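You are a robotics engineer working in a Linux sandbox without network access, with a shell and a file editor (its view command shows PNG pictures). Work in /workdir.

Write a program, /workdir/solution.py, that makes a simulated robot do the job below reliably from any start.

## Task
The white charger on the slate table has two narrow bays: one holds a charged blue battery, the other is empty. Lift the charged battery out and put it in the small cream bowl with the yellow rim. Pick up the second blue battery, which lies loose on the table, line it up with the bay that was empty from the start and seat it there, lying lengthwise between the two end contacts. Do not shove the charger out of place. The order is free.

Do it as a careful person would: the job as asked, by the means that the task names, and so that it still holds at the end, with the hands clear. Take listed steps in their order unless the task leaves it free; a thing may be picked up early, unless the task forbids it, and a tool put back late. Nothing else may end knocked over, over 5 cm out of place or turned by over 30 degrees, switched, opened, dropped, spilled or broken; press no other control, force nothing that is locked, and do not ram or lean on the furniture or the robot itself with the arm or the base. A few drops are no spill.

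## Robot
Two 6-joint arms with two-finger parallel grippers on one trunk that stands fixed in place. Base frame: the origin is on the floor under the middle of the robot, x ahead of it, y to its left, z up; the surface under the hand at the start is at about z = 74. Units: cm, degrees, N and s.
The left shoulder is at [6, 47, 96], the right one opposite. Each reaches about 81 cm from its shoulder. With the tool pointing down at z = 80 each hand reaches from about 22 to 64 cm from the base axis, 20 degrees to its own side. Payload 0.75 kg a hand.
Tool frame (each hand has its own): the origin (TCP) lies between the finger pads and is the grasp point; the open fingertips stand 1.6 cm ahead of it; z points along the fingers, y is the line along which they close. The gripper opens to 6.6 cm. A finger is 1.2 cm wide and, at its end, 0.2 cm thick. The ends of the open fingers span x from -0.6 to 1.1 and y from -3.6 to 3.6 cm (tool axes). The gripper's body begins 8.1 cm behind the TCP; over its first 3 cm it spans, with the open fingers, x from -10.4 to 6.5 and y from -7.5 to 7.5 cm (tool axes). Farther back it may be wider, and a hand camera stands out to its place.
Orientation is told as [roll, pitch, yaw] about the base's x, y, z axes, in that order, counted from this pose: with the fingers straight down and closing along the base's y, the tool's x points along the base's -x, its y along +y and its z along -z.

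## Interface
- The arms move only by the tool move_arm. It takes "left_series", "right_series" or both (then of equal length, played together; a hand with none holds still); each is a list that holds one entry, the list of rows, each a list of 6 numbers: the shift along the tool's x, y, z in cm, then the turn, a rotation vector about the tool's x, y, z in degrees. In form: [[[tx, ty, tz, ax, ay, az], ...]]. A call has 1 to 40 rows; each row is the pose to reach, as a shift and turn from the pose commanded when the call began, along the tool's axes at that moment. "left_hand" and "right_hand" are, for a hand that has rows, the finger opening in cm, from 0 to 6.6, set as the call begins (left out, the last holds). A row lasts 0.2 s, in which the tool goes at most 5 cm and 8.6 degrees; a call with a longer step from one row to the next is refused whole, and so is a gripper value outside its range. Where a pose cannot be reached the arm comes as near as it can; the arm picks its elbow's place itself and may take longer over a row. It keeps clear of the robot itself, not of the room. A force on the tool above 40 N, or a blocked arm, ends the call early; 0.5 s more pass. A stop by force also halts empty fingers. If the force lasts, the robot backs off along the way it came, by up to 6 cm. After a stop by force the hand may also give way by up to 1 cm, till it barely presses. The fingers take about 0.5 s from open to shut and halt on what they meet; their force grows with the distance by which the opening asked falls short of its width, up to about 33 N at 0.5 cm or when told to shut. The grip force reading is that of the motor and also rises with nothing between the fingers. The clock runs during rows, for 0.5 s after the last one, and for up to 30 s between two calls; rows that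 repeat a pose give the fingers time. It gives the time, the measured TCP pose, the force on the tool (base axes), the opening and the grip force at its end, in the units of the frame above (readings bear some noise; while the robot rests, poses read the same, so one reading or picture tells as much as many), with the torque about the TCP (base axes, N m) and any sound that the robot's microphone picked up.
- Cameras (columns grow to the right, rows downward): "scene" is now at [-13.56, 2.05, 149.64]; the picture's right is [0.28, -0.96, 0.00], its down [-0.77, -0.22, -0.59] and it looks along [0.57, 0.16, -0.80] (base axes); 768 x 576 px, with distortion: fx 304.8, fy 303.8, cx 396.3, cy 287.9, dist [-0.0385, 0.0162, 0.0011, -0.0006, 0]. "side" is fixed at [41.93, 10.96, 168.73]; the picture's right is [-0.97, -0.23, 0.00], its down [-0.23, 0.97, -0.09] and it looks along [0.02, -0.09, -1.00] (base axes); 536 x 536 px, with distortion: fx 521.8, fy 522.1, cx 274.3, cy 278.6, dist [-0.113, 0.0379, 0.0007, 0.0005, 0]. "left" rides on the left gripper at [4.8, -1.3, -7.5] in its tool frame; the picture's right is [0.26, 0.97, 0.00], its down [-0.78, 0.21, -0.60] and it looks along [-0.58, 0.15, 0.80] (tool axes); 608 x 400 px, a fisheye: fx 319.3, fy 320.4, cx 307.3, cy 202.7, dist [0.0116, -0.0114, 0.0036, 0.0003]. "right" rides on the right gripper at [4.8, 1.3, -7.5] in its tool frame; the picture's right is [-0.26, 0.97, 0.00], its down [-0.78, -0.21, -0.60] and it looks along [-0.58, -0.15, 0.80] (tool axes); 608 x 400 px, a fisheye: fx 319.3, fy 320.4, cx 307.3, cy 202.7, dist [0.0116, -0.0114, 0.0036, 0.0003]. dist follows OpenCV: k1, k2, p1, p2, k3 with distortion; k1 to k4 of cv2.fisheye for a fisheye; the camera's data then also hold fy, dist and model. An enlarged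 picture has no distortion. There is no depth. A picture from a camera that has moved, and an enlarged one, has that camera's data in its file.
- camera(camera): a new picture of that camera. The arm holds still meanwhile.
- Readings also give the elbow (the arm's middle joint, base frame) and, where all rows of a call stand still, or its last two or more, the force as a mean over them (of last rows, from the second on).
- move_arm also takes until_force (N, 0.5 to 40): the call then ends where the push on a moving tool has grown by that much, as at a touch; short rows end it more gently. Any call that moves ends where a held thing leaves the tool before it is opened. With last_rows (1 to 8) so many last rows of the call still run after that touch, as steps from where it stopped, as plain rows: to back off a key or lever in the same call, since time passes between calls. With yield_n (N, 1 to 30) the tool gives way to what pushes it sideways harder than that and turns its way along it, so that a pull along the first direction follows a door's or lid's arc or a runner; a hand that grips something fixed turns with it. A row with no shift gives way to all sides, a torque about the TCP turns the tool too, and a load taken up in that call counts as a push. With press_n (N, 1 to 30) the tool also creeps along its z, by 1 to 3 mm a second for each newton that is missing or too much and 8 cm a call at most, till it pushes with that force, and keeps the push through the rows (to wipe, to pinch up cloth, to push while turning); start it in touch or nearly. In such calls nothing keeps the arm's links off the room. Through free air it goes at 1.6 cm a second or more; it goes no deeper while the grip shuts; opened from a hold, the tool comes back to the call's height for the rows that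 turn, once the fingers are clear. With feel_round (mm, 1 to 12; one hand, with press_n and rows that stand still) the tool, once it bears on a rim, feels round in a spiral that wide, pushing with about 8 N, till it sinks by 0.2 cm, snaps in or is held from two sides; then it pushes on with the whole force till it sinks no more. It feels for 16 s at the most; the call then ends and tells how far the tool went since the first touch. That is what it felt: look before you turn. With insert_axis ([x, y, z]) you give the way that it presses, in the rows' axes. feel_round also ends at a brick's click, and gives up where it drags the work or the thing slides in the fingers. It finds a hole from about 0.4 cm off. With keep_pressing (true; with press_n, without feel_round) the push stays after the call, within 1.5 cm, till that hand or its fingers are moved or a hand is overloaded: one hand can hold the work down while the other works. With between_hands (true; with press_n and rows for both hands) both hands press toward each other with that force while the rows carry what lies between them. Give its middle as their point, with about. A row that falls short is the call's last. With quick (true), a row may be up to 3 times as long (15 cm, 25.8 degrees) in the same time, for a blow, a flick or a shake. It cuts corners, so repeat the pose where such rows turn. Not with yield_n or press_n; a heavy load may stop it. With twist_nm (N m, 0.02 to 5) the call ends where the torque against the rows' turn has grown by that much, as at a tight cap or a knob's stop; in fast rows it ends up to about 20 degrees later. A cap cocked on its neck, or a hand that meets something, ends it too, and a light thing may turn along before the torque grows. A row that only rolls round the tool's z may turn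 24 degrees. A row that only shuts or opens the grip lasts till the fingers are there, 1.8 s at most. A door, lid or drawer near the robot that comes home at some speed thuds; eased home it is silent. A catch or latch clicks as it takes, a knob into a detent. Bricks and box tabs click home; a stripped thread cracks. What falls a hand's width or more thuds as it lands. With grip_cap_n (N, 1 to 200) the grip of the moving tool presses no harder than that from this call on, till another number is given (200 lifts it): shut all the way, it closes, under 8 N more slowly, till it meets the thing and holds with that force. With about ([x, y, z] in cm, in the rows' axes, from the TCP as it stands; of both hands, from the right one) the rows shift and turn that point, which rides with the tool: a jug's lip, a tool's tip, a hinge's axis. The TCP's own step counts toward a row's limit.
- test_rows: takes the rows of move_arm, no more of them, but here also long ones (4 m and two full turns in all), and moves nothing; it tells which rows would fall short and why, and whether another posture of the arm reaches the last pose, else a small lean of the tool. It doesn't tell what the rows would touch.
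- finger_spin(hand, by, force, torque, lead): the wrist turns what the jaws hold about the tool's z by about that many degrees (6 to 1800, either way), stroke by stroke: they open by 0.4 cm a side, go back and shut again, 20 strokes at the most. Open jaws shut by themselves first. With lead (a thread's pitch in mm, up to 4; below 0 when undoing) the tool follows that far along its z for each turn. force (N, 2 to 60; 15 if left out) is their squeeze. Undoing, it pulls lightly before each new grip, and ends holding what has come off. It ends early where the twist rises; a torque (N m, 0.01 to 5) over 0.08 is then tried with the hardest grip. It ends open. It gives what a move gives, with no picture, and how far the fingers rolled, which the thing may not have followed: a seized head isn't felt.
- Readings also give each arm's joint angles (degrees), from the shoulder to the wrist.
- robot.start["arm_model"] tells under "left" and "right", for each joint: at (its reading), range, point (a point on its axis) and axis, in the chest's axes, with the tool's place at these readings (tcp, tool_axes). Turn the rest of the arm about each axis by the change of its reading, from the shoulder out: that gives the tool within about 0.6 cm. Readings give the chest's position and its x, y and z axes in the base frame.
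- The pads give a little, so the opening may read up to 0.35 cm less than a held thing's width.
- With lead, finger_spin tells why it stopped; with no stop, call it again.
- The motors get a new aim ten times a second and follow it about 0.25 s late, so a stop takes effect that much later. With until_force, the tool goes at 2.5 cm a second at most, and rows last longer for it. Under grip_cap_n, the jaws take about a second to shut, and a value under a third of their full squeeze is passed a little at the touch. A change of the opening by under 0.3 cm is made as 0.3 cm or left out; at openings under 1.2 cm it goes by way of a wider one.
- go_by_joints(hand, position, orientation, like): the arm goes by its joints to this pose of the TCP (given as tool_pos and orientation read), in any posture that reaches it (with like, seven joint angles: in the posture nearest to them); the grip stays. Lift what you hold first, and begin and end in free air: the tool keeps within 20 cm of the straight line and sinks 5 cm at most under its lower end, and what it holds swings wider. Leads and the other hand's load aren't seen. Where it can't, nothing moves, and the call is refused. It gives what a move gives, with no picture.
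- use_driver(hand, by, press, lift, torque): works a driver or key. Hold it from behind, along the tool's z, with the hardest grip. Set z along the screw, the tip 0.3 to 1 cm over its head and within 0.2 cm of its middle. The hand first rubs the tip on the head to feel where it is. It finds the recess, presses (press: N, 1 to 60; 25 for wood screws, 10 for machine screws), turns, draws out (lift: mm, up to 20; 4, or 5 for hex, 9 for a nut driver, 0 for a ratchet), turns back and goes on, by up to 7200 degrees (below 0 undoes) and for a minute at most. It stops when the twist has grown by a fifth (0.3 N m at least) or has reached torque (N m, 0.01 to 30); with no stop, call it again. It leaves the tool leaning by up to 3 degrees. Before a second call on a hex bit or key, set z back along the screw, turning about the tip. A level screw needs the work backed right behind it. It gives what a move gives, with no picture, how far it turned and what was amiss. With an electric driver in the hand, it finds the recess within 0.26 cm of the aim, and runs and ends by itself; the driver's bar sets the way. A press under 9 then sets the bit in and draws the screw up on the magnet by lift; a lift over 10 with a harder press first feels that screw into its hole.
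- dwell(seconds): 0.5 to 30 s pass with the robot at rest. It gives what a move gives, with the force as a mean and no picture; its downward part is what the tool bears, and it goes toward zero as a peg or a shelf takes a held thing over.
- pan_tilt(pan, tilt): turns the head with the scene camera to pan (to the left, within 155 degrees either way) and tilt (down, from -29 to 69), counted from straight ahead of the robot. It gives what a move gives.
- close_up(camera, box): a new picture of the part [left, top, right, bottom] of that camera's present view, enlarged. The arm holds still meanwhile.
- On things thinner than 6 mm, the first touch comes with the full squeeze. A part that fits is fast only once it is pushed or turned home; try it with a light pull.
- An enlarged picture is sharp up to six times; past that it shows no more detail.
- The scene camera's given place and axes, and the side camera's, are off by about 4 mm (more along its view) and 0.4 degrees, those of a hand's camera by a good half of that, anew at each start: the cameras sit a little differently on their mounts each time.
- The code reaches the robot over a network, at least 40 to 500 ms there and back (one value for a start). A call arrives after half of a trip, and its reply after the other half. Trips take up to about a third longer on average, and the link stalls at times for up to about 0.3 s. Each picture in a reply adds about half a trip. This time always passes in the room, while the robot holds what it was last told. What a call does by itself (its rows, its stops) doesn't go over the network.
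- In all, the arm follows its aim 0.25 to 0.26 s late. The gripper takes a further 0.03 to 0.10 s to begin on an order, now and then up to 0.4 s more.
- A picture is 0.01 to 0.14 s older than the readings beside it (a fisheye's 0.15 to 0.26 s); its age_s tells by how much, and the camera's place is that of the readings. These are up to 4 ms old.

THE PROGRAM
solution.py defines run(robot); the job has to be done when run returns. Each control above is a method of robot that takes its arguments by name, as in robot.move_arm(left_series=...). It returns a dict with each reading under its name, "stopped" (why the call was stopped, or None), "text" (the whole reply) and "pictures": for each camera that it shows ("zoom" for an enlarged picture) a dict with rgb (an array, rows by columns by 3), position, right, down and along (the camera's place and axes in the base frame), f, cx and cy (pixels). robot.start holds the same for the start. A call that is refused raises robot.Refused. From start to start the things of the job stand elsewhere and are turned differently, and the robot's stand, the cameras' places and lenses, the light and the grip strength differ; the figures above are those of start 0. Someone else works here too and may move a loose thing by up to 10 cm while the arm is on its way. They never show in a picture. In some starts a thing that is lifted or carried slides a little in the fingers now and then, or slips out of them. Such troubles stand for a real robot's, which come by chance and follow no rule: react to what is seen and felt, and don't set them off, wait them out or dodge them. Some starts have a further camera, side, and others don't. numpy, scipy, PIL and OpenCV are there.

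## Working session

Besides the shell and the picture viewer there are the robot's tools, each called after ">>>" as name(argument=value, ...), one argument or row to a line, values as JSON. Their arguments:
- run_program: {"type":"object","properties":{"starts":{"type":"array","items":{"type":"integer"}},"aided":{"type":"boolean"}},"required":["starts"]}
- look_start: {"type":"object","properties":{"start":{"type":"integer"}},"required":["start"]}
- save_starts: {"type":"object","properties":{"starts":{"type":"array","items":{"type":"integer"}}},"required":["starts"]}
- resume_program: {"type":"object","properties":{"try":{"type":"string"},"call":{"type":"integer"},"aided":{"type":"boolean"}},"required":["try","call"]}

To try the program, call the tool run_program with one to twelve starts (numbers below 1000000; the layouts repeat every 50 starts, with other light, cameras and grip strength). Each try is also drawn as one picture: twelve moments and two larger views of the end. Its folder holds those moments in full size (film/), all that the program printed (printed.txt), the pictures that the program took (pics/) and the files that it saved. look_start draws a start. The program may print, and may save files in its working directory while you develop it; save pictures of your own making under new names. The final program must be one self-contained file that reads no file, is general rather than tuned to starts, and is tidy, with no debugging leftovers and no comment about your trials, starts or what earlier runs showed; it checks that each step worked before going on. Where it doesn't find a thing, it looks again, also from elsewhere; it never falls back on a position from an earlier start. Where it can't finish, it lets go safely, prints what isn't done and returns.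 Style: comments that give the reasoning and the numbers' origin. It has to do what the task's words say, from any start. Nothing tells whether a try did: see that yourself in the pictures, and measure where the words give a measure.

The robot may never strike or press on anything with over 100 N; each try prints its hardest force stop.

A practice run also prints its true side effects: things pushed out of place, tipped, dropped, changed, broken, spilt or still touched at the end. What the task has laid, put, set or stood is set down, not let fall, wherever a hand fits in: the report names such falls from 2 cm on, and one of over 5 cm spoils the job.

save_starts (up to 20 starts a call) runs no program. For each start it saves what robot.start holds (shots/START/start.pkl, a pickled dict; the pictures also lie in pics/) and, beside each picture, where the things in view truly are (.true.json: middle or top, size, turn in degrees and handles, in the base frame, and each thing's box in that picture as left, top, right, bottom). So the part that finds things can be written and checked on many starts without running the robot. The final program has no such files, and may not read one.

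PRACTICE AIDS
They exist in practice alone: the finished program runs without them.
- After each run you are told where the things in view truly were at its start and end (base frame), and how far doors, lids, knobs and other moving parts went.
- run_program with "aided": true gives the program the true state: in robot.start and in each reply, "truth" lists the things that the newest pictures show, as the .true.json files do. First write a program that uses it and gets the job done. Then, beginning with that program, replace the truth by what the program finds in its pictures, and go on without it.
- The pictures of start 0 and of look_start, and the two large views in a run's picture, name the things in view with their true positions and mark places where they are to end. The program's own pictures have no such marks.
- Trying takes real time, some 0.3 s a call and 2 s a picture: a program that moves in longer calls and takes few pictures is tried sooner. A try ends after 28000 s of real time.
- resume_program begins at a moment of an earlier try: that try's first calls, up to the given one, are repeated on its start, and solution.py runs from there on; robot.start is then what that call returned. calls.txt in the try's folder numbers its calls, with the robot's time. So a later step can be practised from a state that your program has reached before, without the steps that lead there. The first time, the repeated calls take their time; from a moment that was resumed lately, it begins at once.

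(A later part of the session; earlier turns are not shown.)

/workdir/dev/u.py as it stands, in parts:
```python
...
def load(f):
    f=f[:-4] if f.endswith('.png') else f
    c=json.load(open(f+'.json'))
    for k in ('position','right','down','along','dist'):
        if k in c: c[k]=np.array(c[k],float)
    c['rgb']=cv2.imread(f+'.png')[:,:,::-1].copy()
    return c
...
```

```bash
cd /workdir && cat src/c_arm.py && diff -r dev/src_v10 src
```

```text
# ---- The arms -----------------------------------------------------------------------
JOINTS = [0, 1, 3, 4, 5, 6]     # waist, shoulder, elbow, forearm, wrist, roll
SHOULDER, WRIST = np.array([[0, 1, 0, 0, 0, 0], [0, 0, 0, 1, 1, 1]])
TIP = frame(place=TIP_IN_TOOL)


def leaning(yaw, pitch):
    """Hand axes with the fingers pointing down, but leaning toward the yaw's direction."""
    return turn(EZ * yaw) @ turn(EY * -pitch) @ DOWN


def span(grip):
    """What a grip takes between the fingers: the cell's diameter, or else its length."""
    return 2 * (CELL_R if abs(grip[1, 0]) < 0.95 else CELL_HALF)


def skew(grip):
    """By how much the shutting fingers turn a cell that they meet aslant, or else 0."""
    return -np.degrees(np.arctan(grip[1, 0] / grip[1, 1])) if 0.3 < abs(grip[1, 0]) < 0.95 else 0


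def opening_for(grip, play=PLAY):
    return WIDE_OPEN if skew(grip) else span(grip) + play


class Arm:
    """One arm with its camera. Two errors lie between a command and the fingers: friction
    makes each joint lag its aim, and each joint truly stands a little off its reading."""

    def __init__(self, robot, name, readings, both_arms):
        self.robot, self.name, self.readings, self.both_arms = robot, name, readings, both_arms
        self.side = 1 if name == "left" else -1
        model = readings["arm_model"][name]
        chest = frame(np.array(readings["chest axes"]).T, readings["chest position"])
        self.home = np.array(model["at"])[JOINTS]
        self.points = apply(chest, model["point"])[JOINTS]
        self.axes = unit(np.array(model["axis"])[JOINTS]) @ chest[:3, :3].T
        tool_axes = Rotation.from_matrix(np.array(model["tool_axes"]).T).as_matrix()
        self.home_hand = chest @ frame(tool_axes, model["tcp"]) @ TIP
        self.low, self.high = np.array(model["range"])[JOINTS].T + [[2], [-2]]
        self.low[[2, 4]] = 30, 10   # elbow and wrist stay clear of their singular, straight poses
        self.offsets = np.zeros(6)          # true minus read angles
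        self.shift = np.zeros(3)            # takes up the head camera's error
        self.calibrated = False
        self.aim, self.aim_known = self.joints + self.usual_lags(self.joints).mean(0), False
        self.held = None                    # pose of a held cell in the hand frame
        self.lens = readings["pictures"][name]
        self.camera = inv(self.hand) @ View(self.lens).pose

    def reading(self, key):
        return np.array(self.readings[f"{self.name}_{key}"])

    @property
    def joints(self):
        return self.reading("joint angles")[JOINTS]

    # -- kinematics
    def forward(self, angles):
        """The hand's pose, and how it changes per degree of each joint."""
        pose, points, axes = np.eye(4), [], []
        for point, axis, angle in zip(self.points, self.axes, angles - self.home):
            points.append(apply(pose, point))
            axes.append(pose[:3, :3] @ axis)
            rotation = turn(axis * angle)
            pose = pose @ frame(rotation, point - rotation @ point)
        pose = pose @ self.home_hand
        return pose, np.hstack([np.radians(np.cross(axes, pose[:3, 3] - points)), axes]).T

    @property
    def slopes(self):
        return self.forward(self.joints + self.offsets)[1]

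    def hand_at(self, joints):
        return shifted(self.forward(joints + self.offsets)[0], self.shift)

    def rounding(self):
        """Angles read to 0.1 degrees only, the tool's place to 0.1 mm: this is the rest."""
        return self.reading("tool_pos") - (self.forward(self.joints)[0] @ inv(TIP))[:3, 3]

    @property
    def hand(self):
        return shifted(self.hand_at(self.joints), self.rounding())

    def joints_for(self, hand, near=None):
        """The joint readings for a hand pose (Newton's method), or None if out of reach."""
        hand = shifted(hand, -self.shift)
        wrist = apply(hand @ inv(self.home_hand), self.points[4])
        if np.linalg.norm(wrist - self.points[1]) > 60:         # 60.6 with a straight elbow
            return None
        angles = (self.home if near is None else near) + self.offsets
        for _ in range(30):
            pose, slopes = self.forward(angles)
            step = np.linalg.lstsq(slopes, change_between(pose, hand), rcond=None)[0]
            angles = wrap(angles + step * min(1, 30 / (abs(step).max() + 1e-9)))
            angles[[2, 4]] = np.maximum(angles[[2, 4]], (20, 5))
            if abs(step).max() < 0.03:
                joints = angles - self.offsets
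                return joints if ((joints > self.low) & (joints < self.high)).all() else None
        return None

    def strain(self, hand):
        """0 for an easy posture, 1 or more where just enough room for corrections is left.
        The elbow counts most: near full stretch, moves and force readings get erratic."""
        joints = self.joints_for(hand)
        if joints is None:
            return np.inf
        room = np.minimum(joints - self.low, self.high - joints) - [5, 2, 8, 5, 6, 12]
        if room.min() < 0:
            return np.inf
        return np.maximum(1 - room / [20, 8, 27, 90, 25, 40], 0) ** 2 @ [1, 1, 5, 1, 1, 1]

    def correct(self, seen, true):
        """A thing that seemed to be at one pose is at another, and so is the hand. The
        blame is shared by how far off each part usually is: the wrist's joints most."""
        goal = true @ inv(seen) @ self.hand
        doubt = np.array([0.6, 0.5, 0.5, 2.5, 2.5, 2.5, 0.6, 0.6, 0.3])
        for _ in range(3):
            slopes = np.hstack([self.slopes, np.eye(6, 3)])
            step = doubt * (np.linalg.pinv(slopes * doubt) @ change_between(self.hand, goal))
            self.offsets, self.shift = self.offsets + step[:6], self.shift + step[6:]

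    # -- moving
    def usual_lags(self, joints):
        """Aim minus angle for falling and for rising angles, measured in small steps.
        Shoulder and elbow also sag, and the shoulder's friction grows with its load."""
        reach = np.linalg.norm((self.forward(joints)[0][:3, 3] - self.points[1])[:2])
        return np.array([[-0.15, -0.2 - 0.049 * reach, -0.75, -0.2, -0.25, -0.22],
                         [0.15, 0.25 - 0.011 * reach, 0.05, 0.2, 0.2, 0.22]])

    def send(self, aims, **options):
        """Command joint aims as rows, split up to keep under 5 cm and 8.6 degrees a row."""
        def tool(aim):
            return self.forward(aim)[0] @ inv(TIP)

        steps = [self.aim]
        for aim in aims:
            change = change_between(tool(steps[-1]), tool(aim))
            extra = int(max(np.linalg.norm(change[:3]) / 4.4, np.linalg.norm(change[3:]) / 7.6))
            steps += list(np.linspace(steps[-1], aim, extra + 2)[1:])
        for first in range(1, len(steps), 40):
            origin, part = inv(tool(self.aim)), steps[first:first + 40]
            rows = [change_between(np.eye(4), origin @ tool(aim)).tolist() for aim in part]
            reply = self.robot.move_arm(**{f"{self.name}_series": [rows]}, **options)
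            self.readings.update(reply)
            self.aim = part[-1]
            if reply["stopped"] or abs(self.aim - self.joints).max() > 8:
                for arm in self.both_arms:      # a stop sets both aims to the readings
                    arm.aim, arm.aim_known = arm.joints, False
                raise Trouble(f"the {self.name} arm was stopped: {reply['stopped']}")

    def drive(self, goals):
        """Go through joint readings, one a row, with each aim ahead by the joint's lag.
        A joint that is stuck beyond its usual lag keeps half the excess, to come free.
        One that is to stand still gets none, or the others' motion would shake it loose."""
        joints, aims = self.joints, []
        still = (abs(np.array(goals) - joints) <= 0.04).all(0)
        lags = np.where(still, self.usual_lags(joints).mean(0), self.aim - joints)
        for goal in goals:
            moves = abs(goal - joints) > 0.04
            falling, rising = self.usual_lags(goal)
            needed = np.where(goal > joints, np.maximum(rising, (rising + lags) / 2),
                              np.minimum(falling, (falling + lags) / 2))
            lags, joints = np.where(moves, needed, lags), np.where(moves, goal, joints)
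            aims.append(joints + lags)
        self.send(aims + 2 * aims[-1:])     # two more rows to come to rest

    def follow(self, hands):
        goals, rounding = [self.joints], self.rounding()
        for hand in hands:
            goals.append(self.joints_for(shifted(hand, -rounding), goals[-1]))
            if goals[-1] is None:
                raise Trouble(f"the {self.name} arm cannot reach along its way")
        self.drive(goals[1:])

    def move(self, goal, pace=0.6):
        """A straight move of at most pace cm a row."""
        start = self.hand
        change = change_between(start, goal)
        length = max(np.linalg.norm(change[:3]), np.linalg.norm(change[3:]) / 4)
        self.follow([nudged(start, change * share) for share in eased(length / pace)])

    def inch(self, goal, joints=SHOULDER + WRIST):
        """A short move, or only some joints' part in it. Waist and elbow, whose friction
        would blur it, stand still, at the price of a slight tilt."""
        used, served, step = [1, 3, 4, 5], [0, 1, 2, 5], np.zeros(6)
        step[used] = np.linalg.solve(self.slopes[np.ix_(served, used)],
                                     change_between(self.hand, goal)[served])
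        step *= joints
        self.drive([self.joints + step * share for share in eased(abs(step).max() / 0.6)])

    def above(self, goal, height):
        """The pose from which the shoulder alone brings the hand down to the goal. That is
        the surest way down, as the wrist's joints stick and slip by 0.7 mm or so."""
        return nudged(goal, self.slopes[:, 1] / self.slopes[2, 1] * height)

    def is_above(self, goal, along, across):
        """Whether that way would end within so much of the goal, along and across the cell."""
        miss = change_between(self.above(goal, self.hand[2, 3] - goal[2, 3]), self.hand)
        x, y, _ = miss[:3] @ turn(EZ * heading(goal[:3, 0]))
        return abs(x) < along and abs(y) < across and abs(miss[5]) < 1.5

    def line_up(self, goal, along, across):
        for _ in range(6):
            if self.is_above(goal, along, across):
                break
            self.inch(goal, WRIST)

    def settle_aim(self):
        """Rows are relative to the last aim, which is unknown at first and after a stop.
        One absolute move, on the spot and in free air, makes it known."""
        if not self.aim_known:
            tool = self.forward(self.aim)[0] @ inv(TIP)
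            angles = Rotation.from_matrix(tool[:3, :3] @ DOWN).as_euler("xyz", degrees=True)
            self.readings.update(self.robot.go_by_joints(
                hand=self.name, position=tool[:3, 3].tolist(), orientation=angles.tolist(),
                like=self.reading("joint angles").tolist()))
            self.aim_known = True

    def set_fingers(self, opening):
        self.send([self.aim], **{f"{self.name}_hand": opening})

    def loosen(self):
        self.held = None
        self.set_fingers(min(max(self.reading("opening"), 2 * CELL_R) + PLAY, WIDE_OPEN))

    def holds(self):
        """Whether the fingers are shut on the cell; the pads give by up to 0.35."""
        return self.held is not None and -0.55 < self.reading("opening") - span(self.held) < 0.35

    def note_hold(self, cell):
        self.held = rolled(inv(self.hand) @ cell, 0, up=-EZ)

    # -- seeing
    def solids(self):
        """The fingers. Their pads give, so on a cell they stand wider than they read."""
        return finger_solids(self.hand, max(self.reading("opening"), 2 * CELL_R + 0.02))

    def look(self, zoom_on=None):
        """A new view from the hand, enlarged on the given points if there are any."""
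        pose = self.hand @ self.camera
        if zoom_on is None:
            picture = self.robot.camera(camera=self.name)["pictures"][self.name]
        else:
            box = View(self.lens, pose).box_round(zoom_on, square=True)
            picture = self.robot.close_up(camera=self.name, box=box)["pictures"]["zoom"]
        return View(picture, pose, self.solids())

    def calibrate_camera(self):
        """The camera sits some 2 mm off its given place. Its view of the fingers tells how."""
        view = self.look()
        view.solids = []
        hand, hits, _ = fit([view], finger_outline, self.hand, [0.2, 0.2, 0.25, 0.3, 0.3, 0.3], 0.8)
        if hits >= 50:
            self.camera = inv(hand) @ view.pose
        return hits >= 50
diff -r dev/src_v10/c_arm.py src/c_arm.py
14c14,23
<     return 2 * (CELL_R if abs(grip[1, 0]) < 0.7 else CELL_HALF)
---
>     return 2 * (CELL_R if abs(grip[1, 0]) < 0.95 else CELL_HALF)
> 
> 
> def skew(grip):
>     """By how much the shutting fingers turn a cell that they meet aslant, or else 0."""
>     return -np.degrees(np.arctan(grip[1, 0] / grip[1, 1])) if 0.3 < abs(grip[1, 0]) < 0.95 else 0
> 
> 
> def opening_for(grip, play=PLAY):
>     return WIDE_OPEN if skew(grip) else span(grip) + play
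diff -r dev/src_v10/d_job.py src/d_job.py
44,45c44,46
< # Grips as (cost, grip). The odd ones, off the middle or by the ends, get a cell out of a
< # tight spot and onto the open table.
---
> # Grips as (cost, grip). The odd ones only get a cell onto the open table: off the middle or
> # by the ends from a tight spot, and aslant from so far out that the hand has to lean
> # straight away from the shoulder, however the cell lies.
48,50c49,55
< ODD_GRIPS = [(2 + lean_cost(pitch), grip_for(yaw, pitch, along))
<              for pitch in (10, 20, 30, 40, -10) for yaw in (0, 180) for along in (-1.3, 1.3)
<              ] + [(4, grip_for(yaw, 0)) for yaw in (90, -90)]
---
> OFF_MIDDLE = [(2 + lean_cost(pitch), grip_for(yaw, pitch, along))
>               for pitch in (10, 20, 30, 40, -10) for yaw in (0, 180) for along in (-1.3, 1.3)]
> BY_ENDS = [(4 + pitch / 10, grip_for(yaw, pitch)) for pitch in (0, 35) for yaw in (90, -90)]
> ASLANT = [(pitch / 5 + slant / 30, grip_for(yaw + side * slant, pitch))
>           for pitch in (35, 40, 45) for yaw in (0, 180) for slant in (30, 45, 60)
>           for side in (1, -1)]
> ODD_GRIPS = OFF_MIDDLE + BY_ENDS + ASLANT
234c239
<                 cost += self.tightness(hand, span(held) + PLAY)
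---
>                 cost += self.tightness(hand, opening_for(held))
475c480
<                     best = min(best, cost + self.cheapest(arm, grip, self.picks(cell))[0])
---
>                     best = min(best, cost + self.cheapest(arm, grip, self.picks(cell, grip))[0])
479c484,486
<     def picks(self, cell):
---
>     def picks(self, cell, grip):
>         if skew(grip):      # to be turned, a cell needs a level grip and a flat table
>             return [] if self.on_charger(cell[:3, 3], CELL_HALF) else with_rolls(cell, [0], 1)
488c495
<         best, picks = (np.inf, None), self.picks(cell)
---
>         best = np.inf, None
490c497
<             cost, pick = self.cheapest(arm, grip, picks)
---
>             cost, pick = self.cheapest(arm, grip, self.picks(cell, grip))
503c510,511
<         opening = span(grip) + (0.47 if in_bay else PLAY)       # 0.47: over the rails' middles
---
>         play = 0.47 if in_bay else PLAY     # 0.47 puts the fingers over the rails' middles
>         opening = opening_for(grip, play)
531c539
<             if not arm.is_above(hand_at(cell), 0.6, (opening - span(grip)) / 2 - 0.04):
---
>             if not arm.is_above(hand_at(cell), 0.6, play / 2 - 0.04):
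536c544
<         arm.note_hold(cell)
---
>         arm.note_hold(rolled(cell, 0) @ level([0, 0, 0], skew(grip)))
```

```bash
cd /workdir && cat src/b_vision.py
```

```text
# ---- Pictures -----------------------------------------------------------------------
class View:
    """A picture, the camera's pose (x right, y down, z along) and what blocks its sight."""

    def __init__(self, picture, pose=None, solids=()):
        self.lens = picture
        axes = np.array([picture["right"], picture["down"], picture["along"]]).T
        told = frame(Rotation.from_matrix(axes).as_matrix(), picture["position"])
        self.pose = told if pose is None else pose
        self.solids = list(solids)
        # Slate and charger are both grey, so the median tint is the camera's colour cast.
        rgb = picture["rgb"].astype(np.float32)
        some = rgb[::4, ::4].reshape(-1, 3)
        some = some[(some.mean(1) > 40) & (some.max(1) < 245)]
        if len(some):
            rgb /= np.median(some / some.mean(1, keepdims=True), axis=0)
        self.rgb = rgb

    @property
    def eye(self):
        return self.pose[:3, 3]

    def pixels(self, points, pose=None):
        lens = self.lens
        x, y, z = np.moveaxis(apply(inv(self.pose if pose is None else pose), points), -1, 0)
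        if lens.get("model") == "fisheye":
            r = np.hypot(x, y) + 1e-12
            angle = np.arctan2(r, z)
            gain = angle * np.polyval([*lens["dist"][::-1], 1], angle ** 2) / r
            x, y = x * gain, y * gain
        else:
            x, y = x / np.maximum(z, 1e-3), y / np.maximum(z, 1e-3)
            if lens.get("dist") is not None:
                k1, k2, p1, p2, k3 = lens["dist"]
                r2 = x * x + y * y
                gain = np.polyval([k3, k2, k1, 1], r2)
                x, y = (x * gain + 2 * p1 * x * y + p2 * (r2 + 2 * x * x),
                        y * gain + 2 * p2 * x * y + p1 * (r2 + 2 * y * y))
        return np.stack([lens["cx"] + lens["f"] * x,
                         lens["cy"] + lens.get("fy", lens["f"]) * y], -1)

    def px_per_cm(self, point):
        return self.lens["f"] / np.linalg.norm(point - self.eye)

    def covers(self, pixels):
        size = np.array(self.rgb.shape[1::-1])
        return ((pixels > 3) & (pixels < size - 4)).all(-1)

    def sees(self, points):
        flat = points.reshape(-1, 3)
        seen = self.covers(self.pixels(flat)) & unhidden(flat, self.eye, self.solids)
        return seen.reshape(points.shape[:-1])

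    def colours(self, pixels, blur=0):
        rgb = cv2.GaussianBlur(self.rgb, (0, 0), blur) if blur > 0.4 else self.rgb
        pixels = pixels.astype(np.float32)
        return cv2.remap(rgb, pixels[..., 0], pixels[..., 1], cv2.INTER_LINEAR,
                         borderMode=cv2.BORDER_REPLICATE)

    def from_above(self, area, z, step):
        """The picture laid on the plane at height z: grid points, colours, visibility."""
        xs, ys = (np.arange(low, high, step) for low, high in area)
        grid = np.stack(np.meshgrid(xs, ys, [z], indexing="ij"), -1)[:, :, 0]
        seen = self.sees(grid)
        middle = grid[seen].mean(0) if seen.any() else grid.mean((0, 1))
        return grid, self.colours(self.pixels(grid), 0.4 * step * self.px_per_cm(middle)), seen

    def box_round(self, points, square):
        """A box in this picture that holds the points, for an enlargement."""
        pixels, size = self.pixels(points), np.array(self.rgb.shape[1::-1])
        low, high = pixels.min(0), pixels.max(0)
        span = np.maximum(high - low, size[0] / 6)      # sharp up to six times
        span = np.minimum(span.max(), size.min()) if square else np.minimum(span, size)
        low = np.clip((low + high - span) / 2, 0, size - span)
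        return [int(v) for v in (*low, *(low + span))]


def along_sight(view, point, z):
    """The point at height z that the view shows in the same place."""
    return view.eye + (point - view.eye) * (z - view.eye[2]) / (point[2] - view.eye[2])


def around(place, radius):
    return [(v - radius, v + radius) for v in place[:2]]


# Tints are taken relative to brightness, which makes them hold in light and shade.
def bright(c):
    return c.mean(-1)


def green(c):
    return (c[..., 1] - (c[..., 0] + c[..., 2]) / 2) / (bright(c) + 10)


def blue(c):
    return (c[..., 2] - c[..., 0]) / (bright(c) + 10)


def yellow(c):
    return (np.minimum(c[..., 0], c[..., 1]) - c[..., 2]) / (bright(c) + 10)


# Kinds of edge: each rates the step from the colour inside an outline to that outside.
def dark_edge(inner, outer):
    return (bright(outer) - bright(inner)) * (bright(inner) < 0.85 * bright(outer))


def light_edge(inner, outer):
    return dark_edge(outer, inner)


def green_edge(inner, outer):
    return (bright(outer) - bright(inner)) * (green(inner) - green(outer) > 0.012)


def band_edge(inner, outer):
    """The cell's white band: brighter than the table, and creamier than the charger."""
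    brighter = bright(outer) < 0.85 * bright(inner)
    return np.linalg.norm(inner - outer, axis=-1) * (brighter | (blue(outer) - blue(inner) > 0.015))


def blue_edge(inner, outer):
    return np.linalg.norm(inner - outer, axis=-1) * (blue(inner) - blue(outer) > 0.05)


# ---- Outlines: rows of points, each with its tangent, outward direction and kind ------
def line(a, b, outward, kind, count):
    a, b = np.array(a, float), np.array(b, float)
    points = a + (b - a) * (np.arange(count)[:, None] + 0.5) / count
    return (points, np.tile(unit(b - a), (count, 1)), np.tile(outward, (count, 1)),
            np.full(count, kind))


def rod_side(a, b, radius, outward, kind, count, eye):
    """The line along which a rod with the axis a-b turns away from the eye."""
    points, along, _, kinds = line(a, b, outward, kind, count)
    to_eye = eye - points[0] - along[0] * ((eye - points[0]) @ along[0])
    sideways = unit(np.cross(along[0], to_eye))
    sideways *= np.sign(sideways @ outward)
    lean = min(radius / np.linalg.norm(to_eye), 0.99)
    normal = unit(to_eye) * lean + sideways * np.sqrt(1 - lean ** 2)
    return points + radius * normal, along, np.tile(normal, (count, 1)), kinds


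def arc(centre, u, v, radius, half_angle, kind, count, outward=None):
    angle = np.radians(half_angle * ((2 * np.arange(count)[:, None] + 1) / count - 1))
    radial = np.cos(angle) * u + np.sin(angle) * v
    return (centre + radius * radial, np.cos(angle) * v - np.sin(angle) * u,
            radial if outward is None else np.tile(outward, (count, 1)), np.full(count, kind))


def joined(parts):
    return [np.concatenate(column) for column in zip(*parts)]


def charger_outline(eye, first_eye):
    """Display, lamps and the body's rounded top edges. Edges that face the camera are
    left out; first_eye decides which, so that the list stays the same during a fit."""
    (near, far), (half_x, half_y), r = DISPLAY_X, CHARGER_HALF, EDGE_R
    parts = []
    for s, x in ((-1, near), (1, far)):
        parts.append(line([x, 0.1 - DISPLAY_Y, 0], [x, DISPLAY_Y - 0.1, 0], s * EX, green_edge, 24))
        parts.append(line([near + 0.1, s * DISPLAY_Y, 0], [far - 0.1, s * DISPLAY_Y, 0],
                          s * EY, green_edge, 12))
        lamp = np.array([LAMP_X, s * LAMP_Y, 0])
        rim = arc(lamp, EX, EY, LAMP_R, 180, dark_edge, 16)
        rim[0][:, 2] = LAMP_H * (rim[2] @ (first_eye - lamp) < 0)   # its far side stands up
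        parts.append(rim)
        if s * first_eye[1] < half_y:
            y, x = s * (half_y - r), half_x - r - 0.2
            parts.append(rod_side([-x, y, -r], [x, y, -r], r, s * EY + 0.3 * EZ,
                                  light_edge, 36, eye))
        if s * first_eye[0] < half_x:
            x, y = s * (half_x - r), half_y - r - 0.2
            parts.append(rod_side([x, -y, -r], [x, y, -r], r, s * EX + 0.3 * EZ,
                                  light_edge, 30, eye))
    return joined(parts)


def cell_outline(eye, first_eye):
    """Both sides, the near half of the band's border, and of each end the half that
    stands against the background: the far one if the end's face is in sight."""
    facing = unit(eye * [0, 1, 1])
    across = np.cross(EX, facing)
    parts = [arc(EX * BAND_X, facing, across, CELL_R, 60, blue_edge, 14, -EX)]
    for s, kind in ((1, blue_edge), (-1, band_edge)):
        half = -facing if s * first_eye[0] > CELL_HALF else facing
        parts.append(arc(s * EX * CELL_HALF, half, across, CELL_R, 60, kind, 14, s * EX))
    for side in (across, -across):
        parts.append(rod_side(EX * (BAND_X + 0.1), EX * (CELL_HALF - 0.1), CELL_R, side,
                              blue_edge, 22, eye))
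        parts.append(rod_side(EX * (0.1 - CELL_HALF), EX * (BAND_X - 0.1), CELL_R, side,
                              band_edge, 6, eye))
    return joined(parts)


def finger_outline(_, __):
    """The ends of the wide open fingers as their own camera sees them."""
    parts = []
    for s in (1, -1):
        outer = np.array([TIP_HALF, s * (WIDE_OPEN / 2 + TIP_THICK), 0])
        near, far = corners((TIP_HALF, -TIP_HALF), [s * WIDE_OPEN / 2], [0])
        back, pad = np.array([0.198, s * 0.439, -1]), np.array([-0.333, s * 0.088, -1])
        parts += [line(outer + 0.15 * back, outer + 2.6 * back, s * EY, dark_edge, 20),
                  line(outer, near, EZ, dark_edge, 3),
                  line(near - 0.1 * EX, far + 0.1 * EX, -s * EY, dark_edge, 8),
                  line(far + 0.15 * pad, far + 3 * pad, -s * EY, dark_edge, 20)]
    return joined(parts)


def finger_solids(hand, opening):
    """Each finger as a wedge and the block behind it, from three of its cross-sections."""
    solids = []
    for s in (1, -1):
        tip, root, base = (corners(xs, s * (opening / 2 + np.array(ys)), [z]) for xs, ys, z in (
            ((-0.55, 0.55), (0, 0.2), 0.05), ((-2.05, 1.5), (0.4, 2.3), -4.5),
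            ((-2.1, 1.5), (0.85, 4.0), -9.7)))
        knuckle = corners((-2.05, 1.5), [s * (opening / 2 + 3.4)], [-4.5])
        solids += [solid(apply(hand, np.vstack(part)))
                   for part in ((tip, root), (root, knuckle, base))]
    return solids


def bay_solids(charger):
    """The contacts at the ends of both bays, and the rails along their sides."""
    (half_x, half_y), wall = BAY_HALF, np.array([0, WALL])
    boxes = []
    for y, s in itertools.product((BAY_Y, -BAY_Y), (1, -1)):
        xs, ys = (BAY_X - half_x, BAY_X + half_x), (y - half_y, y + half_y)
        boxes += [corners(BAY_X + s * (half_x + wall), ys, (0, CONTACT_H + 0.05)),
                  corners(xs, y + s * (half_y + wall), (0, RAIL_H + 0.05))]
    return [solid(apply(charger, box)) for box in boxes]


def bowl_solid(bowl):
    rim = arc(EZ * BOWL_H, EX, EY, BOWL_R, 180, None, 16)[0]
    return solid(apply(bowl, np.vstack([rim, rim * [0.5, 0.5, 0]])))


def cell_solid(cell):
    return solid(apply(cell, corners((-2.7, 2.7), (-0.85, 0.85), (-0.85, 0.85))))


# ---- Fitting an outline to the edges in pictures --------------------------------------
def find_edges(view, pixels, normals, kinds, reach):
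    """Along each normal, the offset of the best edge of its kind within reach (pixels)."""
    step = max(0.5, reach / 30)
    count = int(reach / step) + 8
    offsets = np.arange(-count, count + 1) * step
    lines = pixels[:, None] + offsets[:, None] * normals[:, None]
    along = normals[:, None, ::-1] * [-1, 1]
    colours = np.mean([view.colours(lines + k * along) for k in range(-2, 3)], axis=0)
    taps = np.arange(-7, 8)
    weights = np.maximum(taps, 0) * np.exp(-taps ** 2 / 12.5)   # half a Gaussian's slope
    outer = correlate1d(colours, weights / weights.sum(), axis=1)
    inner = correlate1d(colours, weights[::-1] / weights.sum(), axis=1)
    rating = np.zeros(colours.shape[:2])
    for kind in set(kinds):
        rating[kinds == kind] = kind(inner[kinds == kind], outer[kinds == kind])
    best = 8 + np.argmax((rating * np.exp(-0.5 * (offsets / reach) ** 2))[:, 8:-8], axis=1)
    before, peak, after = (rating[np.arange(len(best)), best + k] for k in (-1, 0, 1))
    between = 0.5 * (before - after) / np.minimum(before - 2 * peak + after, -1e-6)
    found = (peak > 4) & (best > 8) & (best < len(offsets) - 9)     # 4 is above the grain
    return offsets[best] + step * np.clip(between, -1, 1), found


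def fit(views, outline, guess, spread, reach):
    """Move a thing from its guessed pose until its outline lies on the pictures' edges.

    spread says how far the guess may be off, as shift and turn along the thing's own
    axes; reach (cm) is how far edges are sought at first. Returns the pose and the
    number of outline points that lie on an edge and that are in sight.
    """
    spread = np.array(spread, float)
    first_eyes = [apply(inv(guess), view.eye) for view in views]

    def pose_at(x):
        return guess @ nudged(np.eye(4), x)

    def shape(x, k):
        pose = pose_at(x)
        points, along, outward, kinds = outline(apply(inv(pose), views[k].eye), first_eyes[k])
        return apply(pose, points), along @ pose[:3, :3].T, outward @ pose[:3, :3].T, kinds

    def misses(x):
        return np.concatenate([
            ((views[k].pixels(shape(x, k)[0]) - edge) * normals).sum(1)[found]
            for k, (edge, normals, found) in enumerate(matches)])

    x = np.zeros(6)
    widest = max(3.0, reach * max(view.px_per_cm(guess[:3, 3]) for view in views))
    for pixel_reach in [widest, *np.geomspace(widest, 3, 6), 3]:
        matches, in_sight = [], 0
        for k, view in enumerate(views):
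            points, along, outward, kinds = shape(x, k)
            pixels = view.pixels(points)
            normals = unit(view.pixels(points + 0.01 * along) - pixels)[:, ::-1] * [-1, 1]
            side = ((view.pixels(points + 0.01 * outward) - pixels) * normals).sum(1)
            normals *= np.where(side < 0, -1, 1)[:, None]
            offsets, found = find_edges(view, pixels, normals, kinds, pixel_reach)
            seen = view.sees(points)
            in_sight += seen.sum()
            matches.append((pixels + offsets[:, None] * normals, normals, found & seen))
        miss = misses(x)
        slopes = np.stack([(misses(x + 1e-3 * e) - miss) / 1e-3 for e in np.eye(6)], 1)
        step = np.zeros(6)
        for scale in np.geomspace(pixel_reach, max(pixel_reach / 5, 0.8), 6):
            weight = (1 + ((miss + slopes @ step) / scale) ** 2) ** -2 / max(scale, 1) ** 2
            step = -np.linalg.solve(slopes.T @ (weight[:, None] * slopes) + np.diag(spread ** -2),
                                    slopes.T @ (weight * miss) + x / spread ** 2)
        x += step
    return pose_at(x), int((np.abs(misses(x)) < 1.3).sum()), int(in_sight)


# ---- Finding things from scratch ------------------------------------------------------
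def track_charger(view, guess):
    """The pose of a charger that is close to the guess, or None. Of its outline's points,
    a gripper's knuckle may hide a third; a charger that was pushed off matches under half."""
    pose, hits, in_sight = fit([view], charger_outline, guess, [0.5, 0.5, 0.5, 2, 2, 2], 0.7)
    return pose if hits >= max(40, 0.58 * in_sight) else None


def charger_guesses(view, area):
    """The best matches of the charger's top view, in brightness and in green, one for
    each of a few different headings."""
    step, half = 0.4, 23        # the pattern is 18 cm wide: the body and some table
    grid, colours, seen = view.from_above(area, TABLE_Z + CHARGER_H, step)
    if seen.sum() < 500:
        return []
    pure = green(colours) - abs(blue(colours)) / 2      # neither the rim's yellow nor a cell's teal
    maps = [np.where(seen, m, np.median(m[seen])).astype(np.float32)
            for m in (np.log(bright(colours) + 10), np.clip(pure, -0.02, 0.08))]
    offsets = np.stack(np.mgrid[-half:half + 1, -half:half + 1], -1) * step
    matches = []
    for yaw in range(0, 360, 6):
        x, y = np.moveaxis(offsets @ turn(EZ * yaw)[:2, :2], -1, 0)
        body = (abs(x) < CHARGER_HALF[0]) & (abs(y) < CHARGER_HALF[1])
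        display = (x > DISPLAY_X[0]) & (x < DISPLAY_X[1]) & (abs(y) < DISPLAY_Y)
        lamps = np.hypot(x - LAMP_X, abs(y) - LAMP_Y) < LAMP_R + 0.1
        score = sum(cv2.matchTemplate(m, pattern.astype(np.float32), cv2.TM_CCOEFF_NORMED)
                    for m, pattern in zip(maps, (body - 0.3 * display - lamps, display)))
        i, j = np.unravel_index(np.argmax(score), score.shape)
        matches.append((score[i, j], yaw, grid[i + half, j + half]))
    best = []
    for _, yaw, place in sorted(matches, key=lambda match: -match[0]):
        if all(abs(wrap(yaw - other)) > 40 for other, _ in best):
            best.append((yaw, place))
    return [level(place, yaw) for yaw, place in best[:4]]


def find_charger(view, area):
    """The charger's pose, or None unless nearly all of its outline in sight lies on edges.
    Display and lamps look the same after half a turn, so each guess is tried both ways."""
    ways = np.eye(4), level([2 * LAMP_X, 0, 0], 180)
    fits = [fit([view], charger_outline, guess @ way, [1, 1, 1, 4, 4, 4], 1.0)
            for guess in charger_guesses(view, area) for way in ways]
    good = [(2 * hits - in_sight, pose) for pose, hits, in_sight in fits
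            if hits >= max(60, 0.72 * in_sight)]
    return max(good, key=lambda pair: pair[0])[1] if good else None


def find_bowl(view, area):
    """The bowl's foot: where a circle of its size is yellower than just outside of it."""
    step = 0.25
    grid, colours, seen = view.from_above([(a - 9, b + 9) for a, b in area],
                                          TABLE_Z + BOWL_H, step)
    tint = cv2.dilate(yellow(colours), np.ones((3, 3)))     # the rim is thin
    edge = int(9 / step)

    def ring(image, radius, angle):
        i, j = edge + np.round(radius / step * np.array([np.cos(angle), np.sin(angle)])).astype(int)
        return image[i:i + len(image) - 2 * edge, j:j + image.shape[1] - 2 * edge]

    votes = voters = 0
    for angle in np.linspace(0, 2 * np.pi, 48, endpoint=False):
        both = ring(seen, BOWL_R - 0.3, angle) & ring(seen, BOWL_R + 1.2, angle)
        rise = ring(tint, BOWL_R - 0.3, angle) - ring(tint, BOWL_R + 1.2, angle)
        votes = votes + both * np.clip(rise / 0.25, -1, 1)
        voters = voters + both
    score = cv2.GaussianBlur(votes / np.maximum(voters, 20), (0, 0), 1.5)
    i, j = np.unravel_index(np.argmax(score), score.shape)
    if score[i, j] < 0.5:
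        return None
    return level(grid[i + edge, j + edge] - EZ * BOWL_H, 0)


def blue_spots(view, area, z):
    """The middles of patches that are bluer than their surroundings, largest first."""
    step = 0.25
    grid, colours, seen = view.from_above(area, z, step)
    tint = np.clip(128 + 100 * blue(colours), 0, 255).astype(np.uint8)
    excess = (tint.astype(float) - np.maximum(cv2.medianBlur(tint, 31), 120)) / 100
    mask = (seen & (excess > 0.2)).astype(np.uint8)
    mask = cv2.morphologyEx(mask, cv2.MORPH_CLOSE, np.ones((3, 3)))     # bridge highlights
    count, labels = cv2.connectedComponents(mask)
    patches = sorted((grid[labels == k] for k in range(1, count)), key=len, reverse=True)
    # The blue part covers 5 cm2, more when seen aslant and less when partly hidden.
    return [p.mean(0) for p in patches if 1.2 < len(p) * step ** 2 < 20]


def on_cell(view, poses, xs, ys):
    """Colours and visibility of points so far along and across each of the cells."""
    poses = np.array(poses)
    centre, axis = poses[:, None, :3, 3], poses[:, None, :3, 0]
    across = unit(np.cross(axis, view.eye - centre))
    x, y = corners(xs, ys, [0])[:, :2].T[:, :, None]
    height = np.sqrt(np.maximum(CELL_R ** 2 - y ** 2, 0))
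    points = centre + x * axis + y * across + height * np.cross(across, axis)
    blur = 0.08 * view.px_per_cm(poses[0, :3, 3])
    return view.colours(view.pixels(points), blur), view.sees(points)


def cell_likeness(view, poses):
    """For each pose, up to 1: blue where a cell there would be blue, and not round it."""
    def blue_share(xs, ys):
        colours, seen = on_cell(view, poses, xs, ys)
        blueness = np.clip((blue(colours) - 0.08) / 0.2, 0, 1)
        return (blueness * seen).sum(1) / np.maximum(seen.sum(1), 0.4 * seen.shape[1])

    body, on_top = np.linspace(BAND_X + 0.2, CELL_HALF - 0.2, 8), (-0.45, 0, 0.45)
    ends = BAND_X - 0.6, BAND_X - 0.25, CELL_HALF + 0.25, CELL_HALF + 0.6
    return blue_share(body, on_top) - 0.5 * (blue_share(body, (-1, 1)) + blue_share(ends, on_top))


def flipped(cell):
    """The cell with the same blue part, but with its white end on the other side."""
    return cell @ level([BAND_X + CELL_HALF, 0, 0], 180)


def find_cells(view, area, z):
    """The cells that lie level at about this height, the clearest first. The white end
    is taken to be the brighter one, which may be wrong on anything but the dark table."""
    blue_middle, found = (BAND_X + CELL_HALF) / 2, []
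    for spot in blue_spots(view, area, z)[:6]:
        poses = [level(spot, yaw) @ frame(place=[x - blue_middle, y, 0]) for yaw, x, y in
                 corners(range(0, 180, 8), np.arange(-0.9, 1, 0.3), (-0.25, 0, 0.25))]
        likeness = cell_likeness(view, poses)
        cell = poses[np.argmax(likeness)]
        both = [cell, flipped(cell)]
        glow = bright(on_cell(view, both, (-2.1, -1.8, -1.5), (-0.3, 0, 0.3))[0]).mean(1)
        if likeness.max() > 0.4 and all(apart(cell, other) > 1.3 for _, other in found):
            found.append((likeness.max(), both[np.argmax(glow)]))
    return [cell for _, cell in sorted(found, key=lambda pair: -pair[0])]


def fit_cell(view, guess, changes, spread, either_way=False):
    """A cell's exact pose, or None. The outline is fitted from the guess, and also from
    that one of the changes to it which suits the colours best."""
    poses = [guess @ nudged(np.eye(4), change) for change in changes]
    size = np.linalg.norm(changes / np.maximum(abs(changes).max(0), 1e-6), axis=1)
    starts = [guess, poses[np.argmax(cell_likeness(view, poses) - 0.06 * size)]]
    if either_way:
        starts.append(flipped(starts[1]))
    pose, hits, in_sight = max((fit([view], cell_outline, start, spread, 0.4) for start in starts),
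                               key=lambda result: result[1])
    return pose if hits >= max(25, 0.5 * in_sight) else None


def refind_cell(view, guess, on_charger=False, either_way=False):
    """The exact pose of a cell that is within about a centimetre of the guess, or None.
    One view can mistake tilt for distance, so it keeps the guess's tilt. On the charger
    the rails blur its sides, and with them its distance, so it keeps the height too."""
    changes = corners(np.arange(-1.5, 1.6, 0.25), np.arange(-0.75, 0.8, 0.25), [0],
                      [0], [0], range(-10, 11, 5))
    spread = [0.5, 0.5, 0.01 if on_charger else 0.3, 0.01, 0.1, 6]
    return fit_cell(view, guess, changes, spread, either_way)


def find_cells_in_depth(views, area, heights):
    """The exact poses of cells that two views show, level or not. The ends of a guess
    from one view are slid along its lines of sight until they suit the other view too."""
    fits = []
    for view in views:
        for guess in find_cells(view, area, np.median(heights)):
            tracks = [[along_sight(view, apply(guess, s * CELL_HALF * EX), z) for z in heights]
                      for s in (-1, 1)]
            poses = [rolled(frame(np.outer(unit(b - a), EX), (a + b) / 2), 0)
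                     for a, b in itertools.product(*tracks)]
            best = poses[np.argmax(sum(cell_likeness(v, poses) for v in views))]
            fits += [fit(views, cell_outline, start, [0.5, 0.5, 0.5, 0.01, 6, 6], 0.4)
                     for start in (best, flipped(best))]
    cells = []
    for cell, hits, in_sight in sorted(fits, key=lambda result: -result[1]):
        if hits >= max(40, 0.5 * in_sight) and all(apart(cell, other) > 2 for other in cells):
            cells.append(cell)
    return cells
```

```bash
cd /workdir && cat dev/build.py && python3 dev/build.py && md5sum solution.py && awk 'length>100' solution.py | wc -l && python3 -m pyflakes solution.py; grep -n "print(" solution.py; cat /tmp/end.py /tmp/seq.py | head -80
```

```text
import sys,glob
src=[open(f).read().strip('\n') for f in sorted(glob.glob('src/[a-z]_*.py'))]
text='\n\n\n'.join(src)+'\n'
for extra in sys.argv[1:]: text+='\n\n'+open(extra).read()
open('solution.py','w').write(text); compile(text,'solution.py','exec'); print(len(text.splitlines()),'lines')
1585 lines
5a2e3057cbc5df80efed69990728aea1  solution.py
0
1580:            print(f"Looking again: {trouble}.")
1585:        print(f"{'Done' if job.done(name) else 'NOT DONE'}: the {name} cell {goal}.")
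import glob,cv2,numpy as np,sys
rows=[]
for run in sorted(glob.glob(sys.argv[1]+'_*')):
    z=sorted(glob.glob(run+'/pics/*_zoom.png'))[-3:]
    ims=[]
    for f in (z[0],z[1]):
        im=cv2.imread(f); k=300/im.shape[0]; im=cv2.resize(im,None,fx=k,fy=k,interpolation=cv2.INTER_AREA)
        w=420 if f==z[0] else 300
        c=np.zeros((300,w,3),np.uint8); o=max(0,(im.shape[1]-w)//2); part=im[:300,o:o+w]; c[:part.shape[0],:part.shape[1]]=part; ims.append(c)
    r=np.hstack(ims); cv2.putText(r,run.split('start')[1],(5,22),0,.8,(0,255,255),2); rows.append(r)
if len(rows)%2: rows.append(rows[0]*0)
cv2.imwrite('/tmp/end.png',np.vstack([np.hstack(rows[i:i+2]) for i in range(0,len(rows),2)]))
import glob,cv2,json,numpy as np,sys
rows=[]
for run in sys.argv[1:]:
    ims=[]
    for f in sorted(glob.glob(run+'/pics/*_zoom.png')):
        j=json.load(open(f[:-4]+'.json'))
        if j['position'][2]>130:
            im=cv2.resize(cv2.imread(f),(330,200),interpolation=cv2.INTER_AREA); cv2.putText(im,run.split('start')[1]+' #'+f.split('/')[-1][:3],(3,16),0,.55,(0,255,255),2); ims.append(im)
    ims=(ims+[ims[0]*0]*10)[:10]; rows+=[np.hstack(ims[:5]),np.hstack(ims[5:])]
cv2.imwrite('/tmp/seq.png',np.vstack(rows))
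python3.13: No module named pyflakes
```

>>> run_program(
  starts=[61028],
)

```text
start 61028: the program ran to its end; ended at 442 s after 198 calls; force stops 0; side effects: none; picture: runs/034_start61028/film.png
truly, at the start (base frame, cm): rechargeable cell middle [51.2, -7.1, 76.7], turned -90.0 degrees; small mixing bowl middle [41.0, 21.6, 76.8], turned -32.0 degrees; rechargeable cell middle [60.0, -20.4, 74.7], turned 2.0 degrees; left charger bay top [51.2, -2.8, 76.0], turned -90.0 degrees; cell charger middle [49.6, -5.0, 75.6], turned -90.0 degrees; cell charger cord middle [62.6, -3.5, 77.2]
truly, at the end (base frame, cm): rechargeable cell middle [41.0, 21.8, 75.2], turned -89.0 degrees; small mixing bowl middle [41.0, 21.6, 76.8], turned -32.0 degrees; rechargeable cell middle [51.4, -2.6, 76.7], turned -90.0 degrees; left charger bay top [51.2, -2.7, 76.0], turned -90.0 degrees
Looking again: the fingers did not shut on the cell.
Looking again: the fingers did not shut on the cell.
Done: the loose cell seated in the empty bay.
Done: the charged cell in the bowl.
```

```bash
cd /workdir && python3 /tmp/seq.py runs/034_start61028 && cut -c1-170 runs/034_start61028/calls.txt | sed -n 40,150p
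```

```text
40 93.1 s move_arm
41 93.2 s camera
42 93.7 s close_up
43 96.6 s move_arm
44 96.7 s camera
45 98.6 s move_arm
46 98.7 s camera
47 101.2 s move_arm
48 101.3 s camera
49 102.5 s move_arm
50 105.2 s move_arm
51 105.3 s camera
52 111.2 s move_arm
53 111.3 s camera
54 113.7 s move_arm
55 113.8 s camera
56 117.4 s move_arm
57 118.2 s move_arm
58 122.2 s move_arm
59 122.3 s camera
60 130.3 s move_arm
61 131.1 s move_arm
62 137.4 s move_arm
63 137.5 s camera
64 138.0 s close_up
65 141.4 s move_arm
66 145.3 s move_arm
67 145.4 s camera
68 145.9 s close_up
69 149.2 s move_arm
70 151.7 s move_arm
71 151.8 s camera
72 152.3 s close_up
73 155.8 s move_arm
74 157.4 s move_arm
75 157.5 s camera
76 158.0 s close_up
77 161.9 s move_arm
78 162.0 s camera
79 164.1 s move_arm
80 164.2 s camera
81 166.9 s move_arm
82 168.9 s move_arm
83 169.0 s camera
84 170.7 s move_arm
85 170.8 s camera
86 175.9 s move_arm
87 177.7 s move_arm
88 177.8 s camera
89 181.9 s move_arm
90 183.8 s move_arm
91 183.9 s camera
92 187.5 s move_arm
93 188.8 s move_arm
94 189.8 s move_arm
95 196.1 s move_arm
96 196.2 s close_up
97 202.5 s move_arm
98 202.6 s close_up
99 208.7 s move_arm
100 208.8 s close_up
101 217.5 s move_arm
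102 218.3 s move_arm
103 227.0 s move_arm
104 228.0 s move_arm
105 228.2 s camera
106 228.7 s close_up
107 232.4 s move_arm
108 232.5 s camera
109 234.6 s move_arm
110 234.7 s camera
111 236.5 s move_arm
112 238.7 s move_arm
113 238.9 s camera
114 241.1 s move_arm
115 241.2 s camera
116 243.5 s move_arm
117 243.6 s camera
118 245.8 s move_arm
119 246.0 s camera
120 250.8 s move_arm
121 251.9 s move_arm
122 252.9 s move_arm
123 258.9 s move_arm
124 259.2 s close_up
125 265.1 s move_arm
126 265.2 s close_up
127 271.2 s move_arm
128 271.3 s close_up
129 279.1 s move_arm
130 279.9 s move_arm
131 288.6 s move_arm
132 289.8 s move_arm
133 290.0 s camera
134 290.5 s close_up
135 294.4 s move_arm
136 294.6 s camera
137 296.7 s move_arm
138 296.8 s camera
139 299.2 s move_arm
140 299.4 s camera
141 301.6 s move_arm
142 301.7 s camera
143 303.9 s move_arm
144 304.1 s camera
145 305.7 s move_arm
146 305.8 s camera
147 307.1 s move_arm
148 309.7 s move_arm
149 309.9 s camera
150 310.2 s close_up
```

View /workdir/runs/034_start61028/film.png

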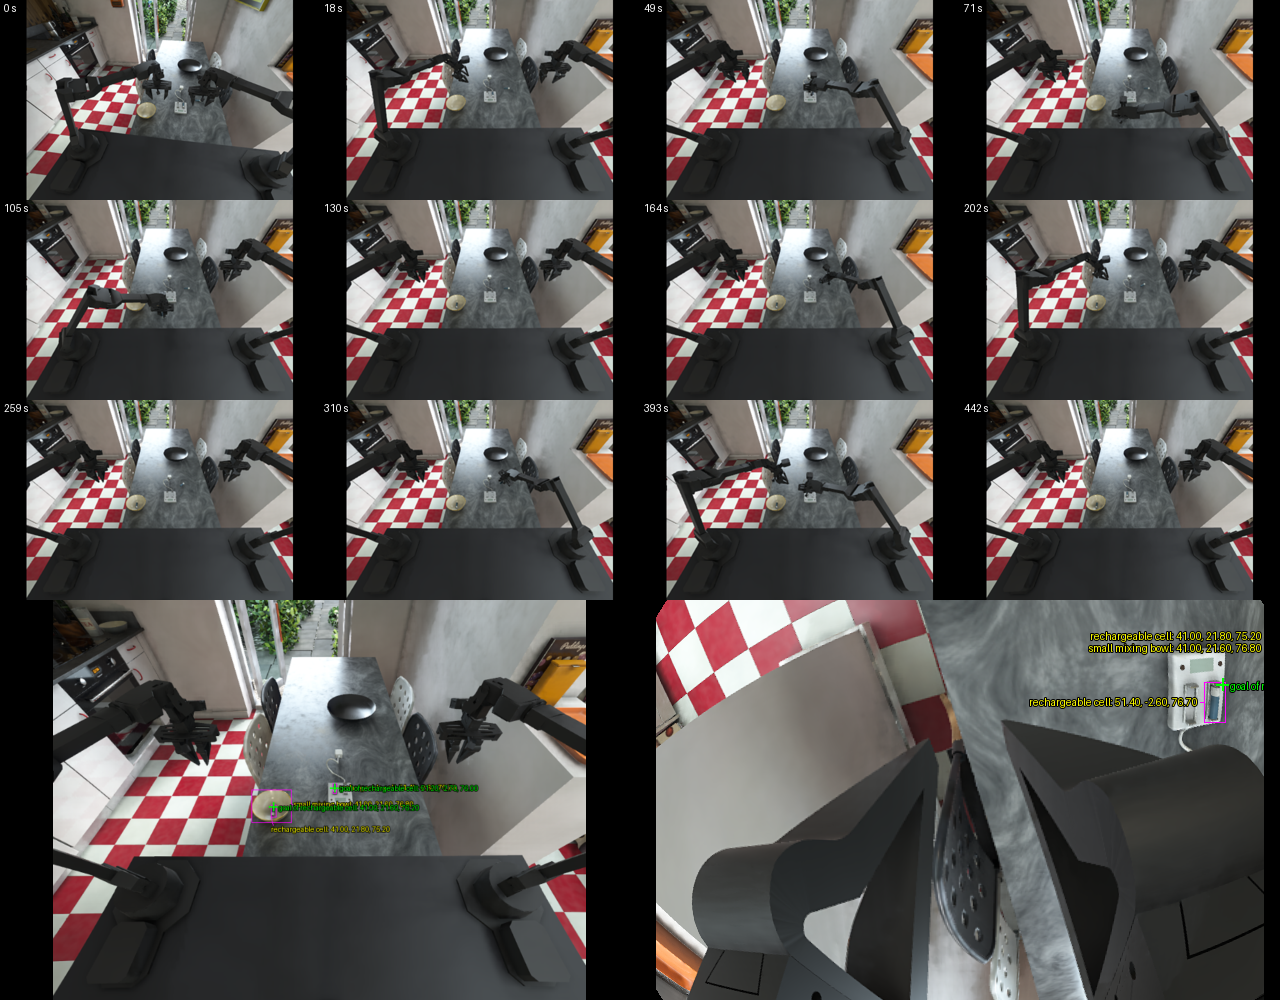

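```bash
cd /workdir && ls runs/034_start61028/pics | grep png | sed -n 20,75p | tr '\n' ' '; python3 - <<'E'
import glob,cv2,json,numpy as np
fs=sorted(glob.glob('runs/034_start61028/pics/*_right.png'))
ims=[]
for f in fs:
    j=json.load(open(f[:-4]+'.json'))
    print(f[-16:], np.round(j['position'],1))
    if j['position'][0]>55:
        im=cv2.imread(f)[60:340,140:480]; im=cv2.resize(im,None,fx=.8,fy=.8,interpolation=cv2.INTER_AREA); cv2.putText(im,f.split('/')[-1][:3],(3,16),0,.55,(0,255,255),2); ims.append(im)
while len(ims)%6: ims.append(ims[0]*0)
cv2.imwrite('/tmp/a.png',np.vstack([np.hstack(ims[i:i+6]) for i in range(0,len(ims),6)]))
E
```

```text
052_left.png 053_zoom.png 055_left.png 058_left.png 060_left.png 064_left.png 067_left.png 069_left.png 074_left.png 080_right.png 081_zoom.png 085_right.png 086_zoom.png 089_right.png 090_zoom.png 094_right.png 095_zoom.png 097_right.png 100_right.png 103_right.png 105_right.png 109_right.png 112_right.png 118_zoom.png 121_zoom.png 123_zoom.png 129_right.png 130_zoom.png 133_right.png 135_right.png 138_right.png 140_right.png 142_right.png 145_right.png 151_zoom.png 153_zoom.png 155_zoom.png 161_right.png 162_zoom.png 165_right.png 167_right.png 169_right.png 171_right.png 173_right.png 175_right.png 178_right.png 179_zoom.png 186_right.png 190_right.png 195_right.png 196_zoom.png 198_right.png 201_right.png 204_right.png 207_right.png 212_zoom.png cs/000_right.png [ 28.  -12.2 108.4]
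cs/004_right.png [ 28.  -12.2 108.3]
cs/022_right.png [41.1 -5.4 88.5]
cs/025_right.png [44.1 -5.4 85.6]
cs/028_right.png [44.1 -5.4 84.7]
cs/033_right.png [43.8 -5.7 83. ]
cs/036_right.png [43.7 -5.6 85.2]
cs/041_right.png [23.6  1.8 82.9]
cs/046_right.png [23.4  2.  85.2]
cs/080_right.png [ 56.9 -31.2  85. ]
cs/085_right.png [ 57.8 -22.2  81.6]
cs/089_right.png [ 56.8 -22.9  82.2]
cs/094_right.png [ 57.8 -24.3  81.9]
cs/097_right.png [ 61.4 -21.1  80.2]
cs/100_right.png [ 61.2 -21.   79.4]
cs/103_right.png [ 61.  -21.3  77.8]
cs/105_right.png [ 61.  -21.4  77.7]
cs/109_right.png [ 60.7 -21.   77.9]
cs/112_right.png [ 60.7 -20.7  78.1]
cs/129_right.png [ 56.  -13.9  88. ]
cs/133_right.png [ 59.4 -13.5  85.2]
cs/135_right.png [ 59.3 -13.6  84.2]
cs/138_right.png [ 59.4 -13.6  83.6]
cs/140_right.png [ 59.4 -13.6  83.7]
cs/142_right.png [ 59.4 -13.6  83.6]
cs/145_right.png [ 59.2 -13.7  82.6]
cs/161_right.png [ 56.2 -12.4  87.6]
cs/165_right.png [ 59.6 -12.9  84.6]
cs/167_right.png [ 59.6 -12.9  83.8]
cs/169_right.png [ 59.6 -12.9  83.1]
cs/171_right.png [ 59.6 -12.8  83.1]
cs/173_right.png [ 59.5 -12.9  82.1]
cs/175_right.png [ 59.5 -12.9  82.1]
cs/178_right.png [ 59.4 -12.9  84.6]
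cs/186_right.png [37.4 -3.3 84.6]
cs/190_right.png [37.2 -3.7 86.2]
cs/195_right.png [20.1  0.2 84.9]
cs/198_right.png [23.5  0.7 82.4]
cs/201_right.png [23.5  0.5 81.4]
cs/204_right.png [23.3 -0.  79.7]
cs/207_right.png [23.2  0.  81.8]
cs/213_right.png [43.1 -1.4 85. ]
cs/218_right.png [43.5 -1.5 84. ]
cs/221_right.png [43.4 -1.7 82.7]
```

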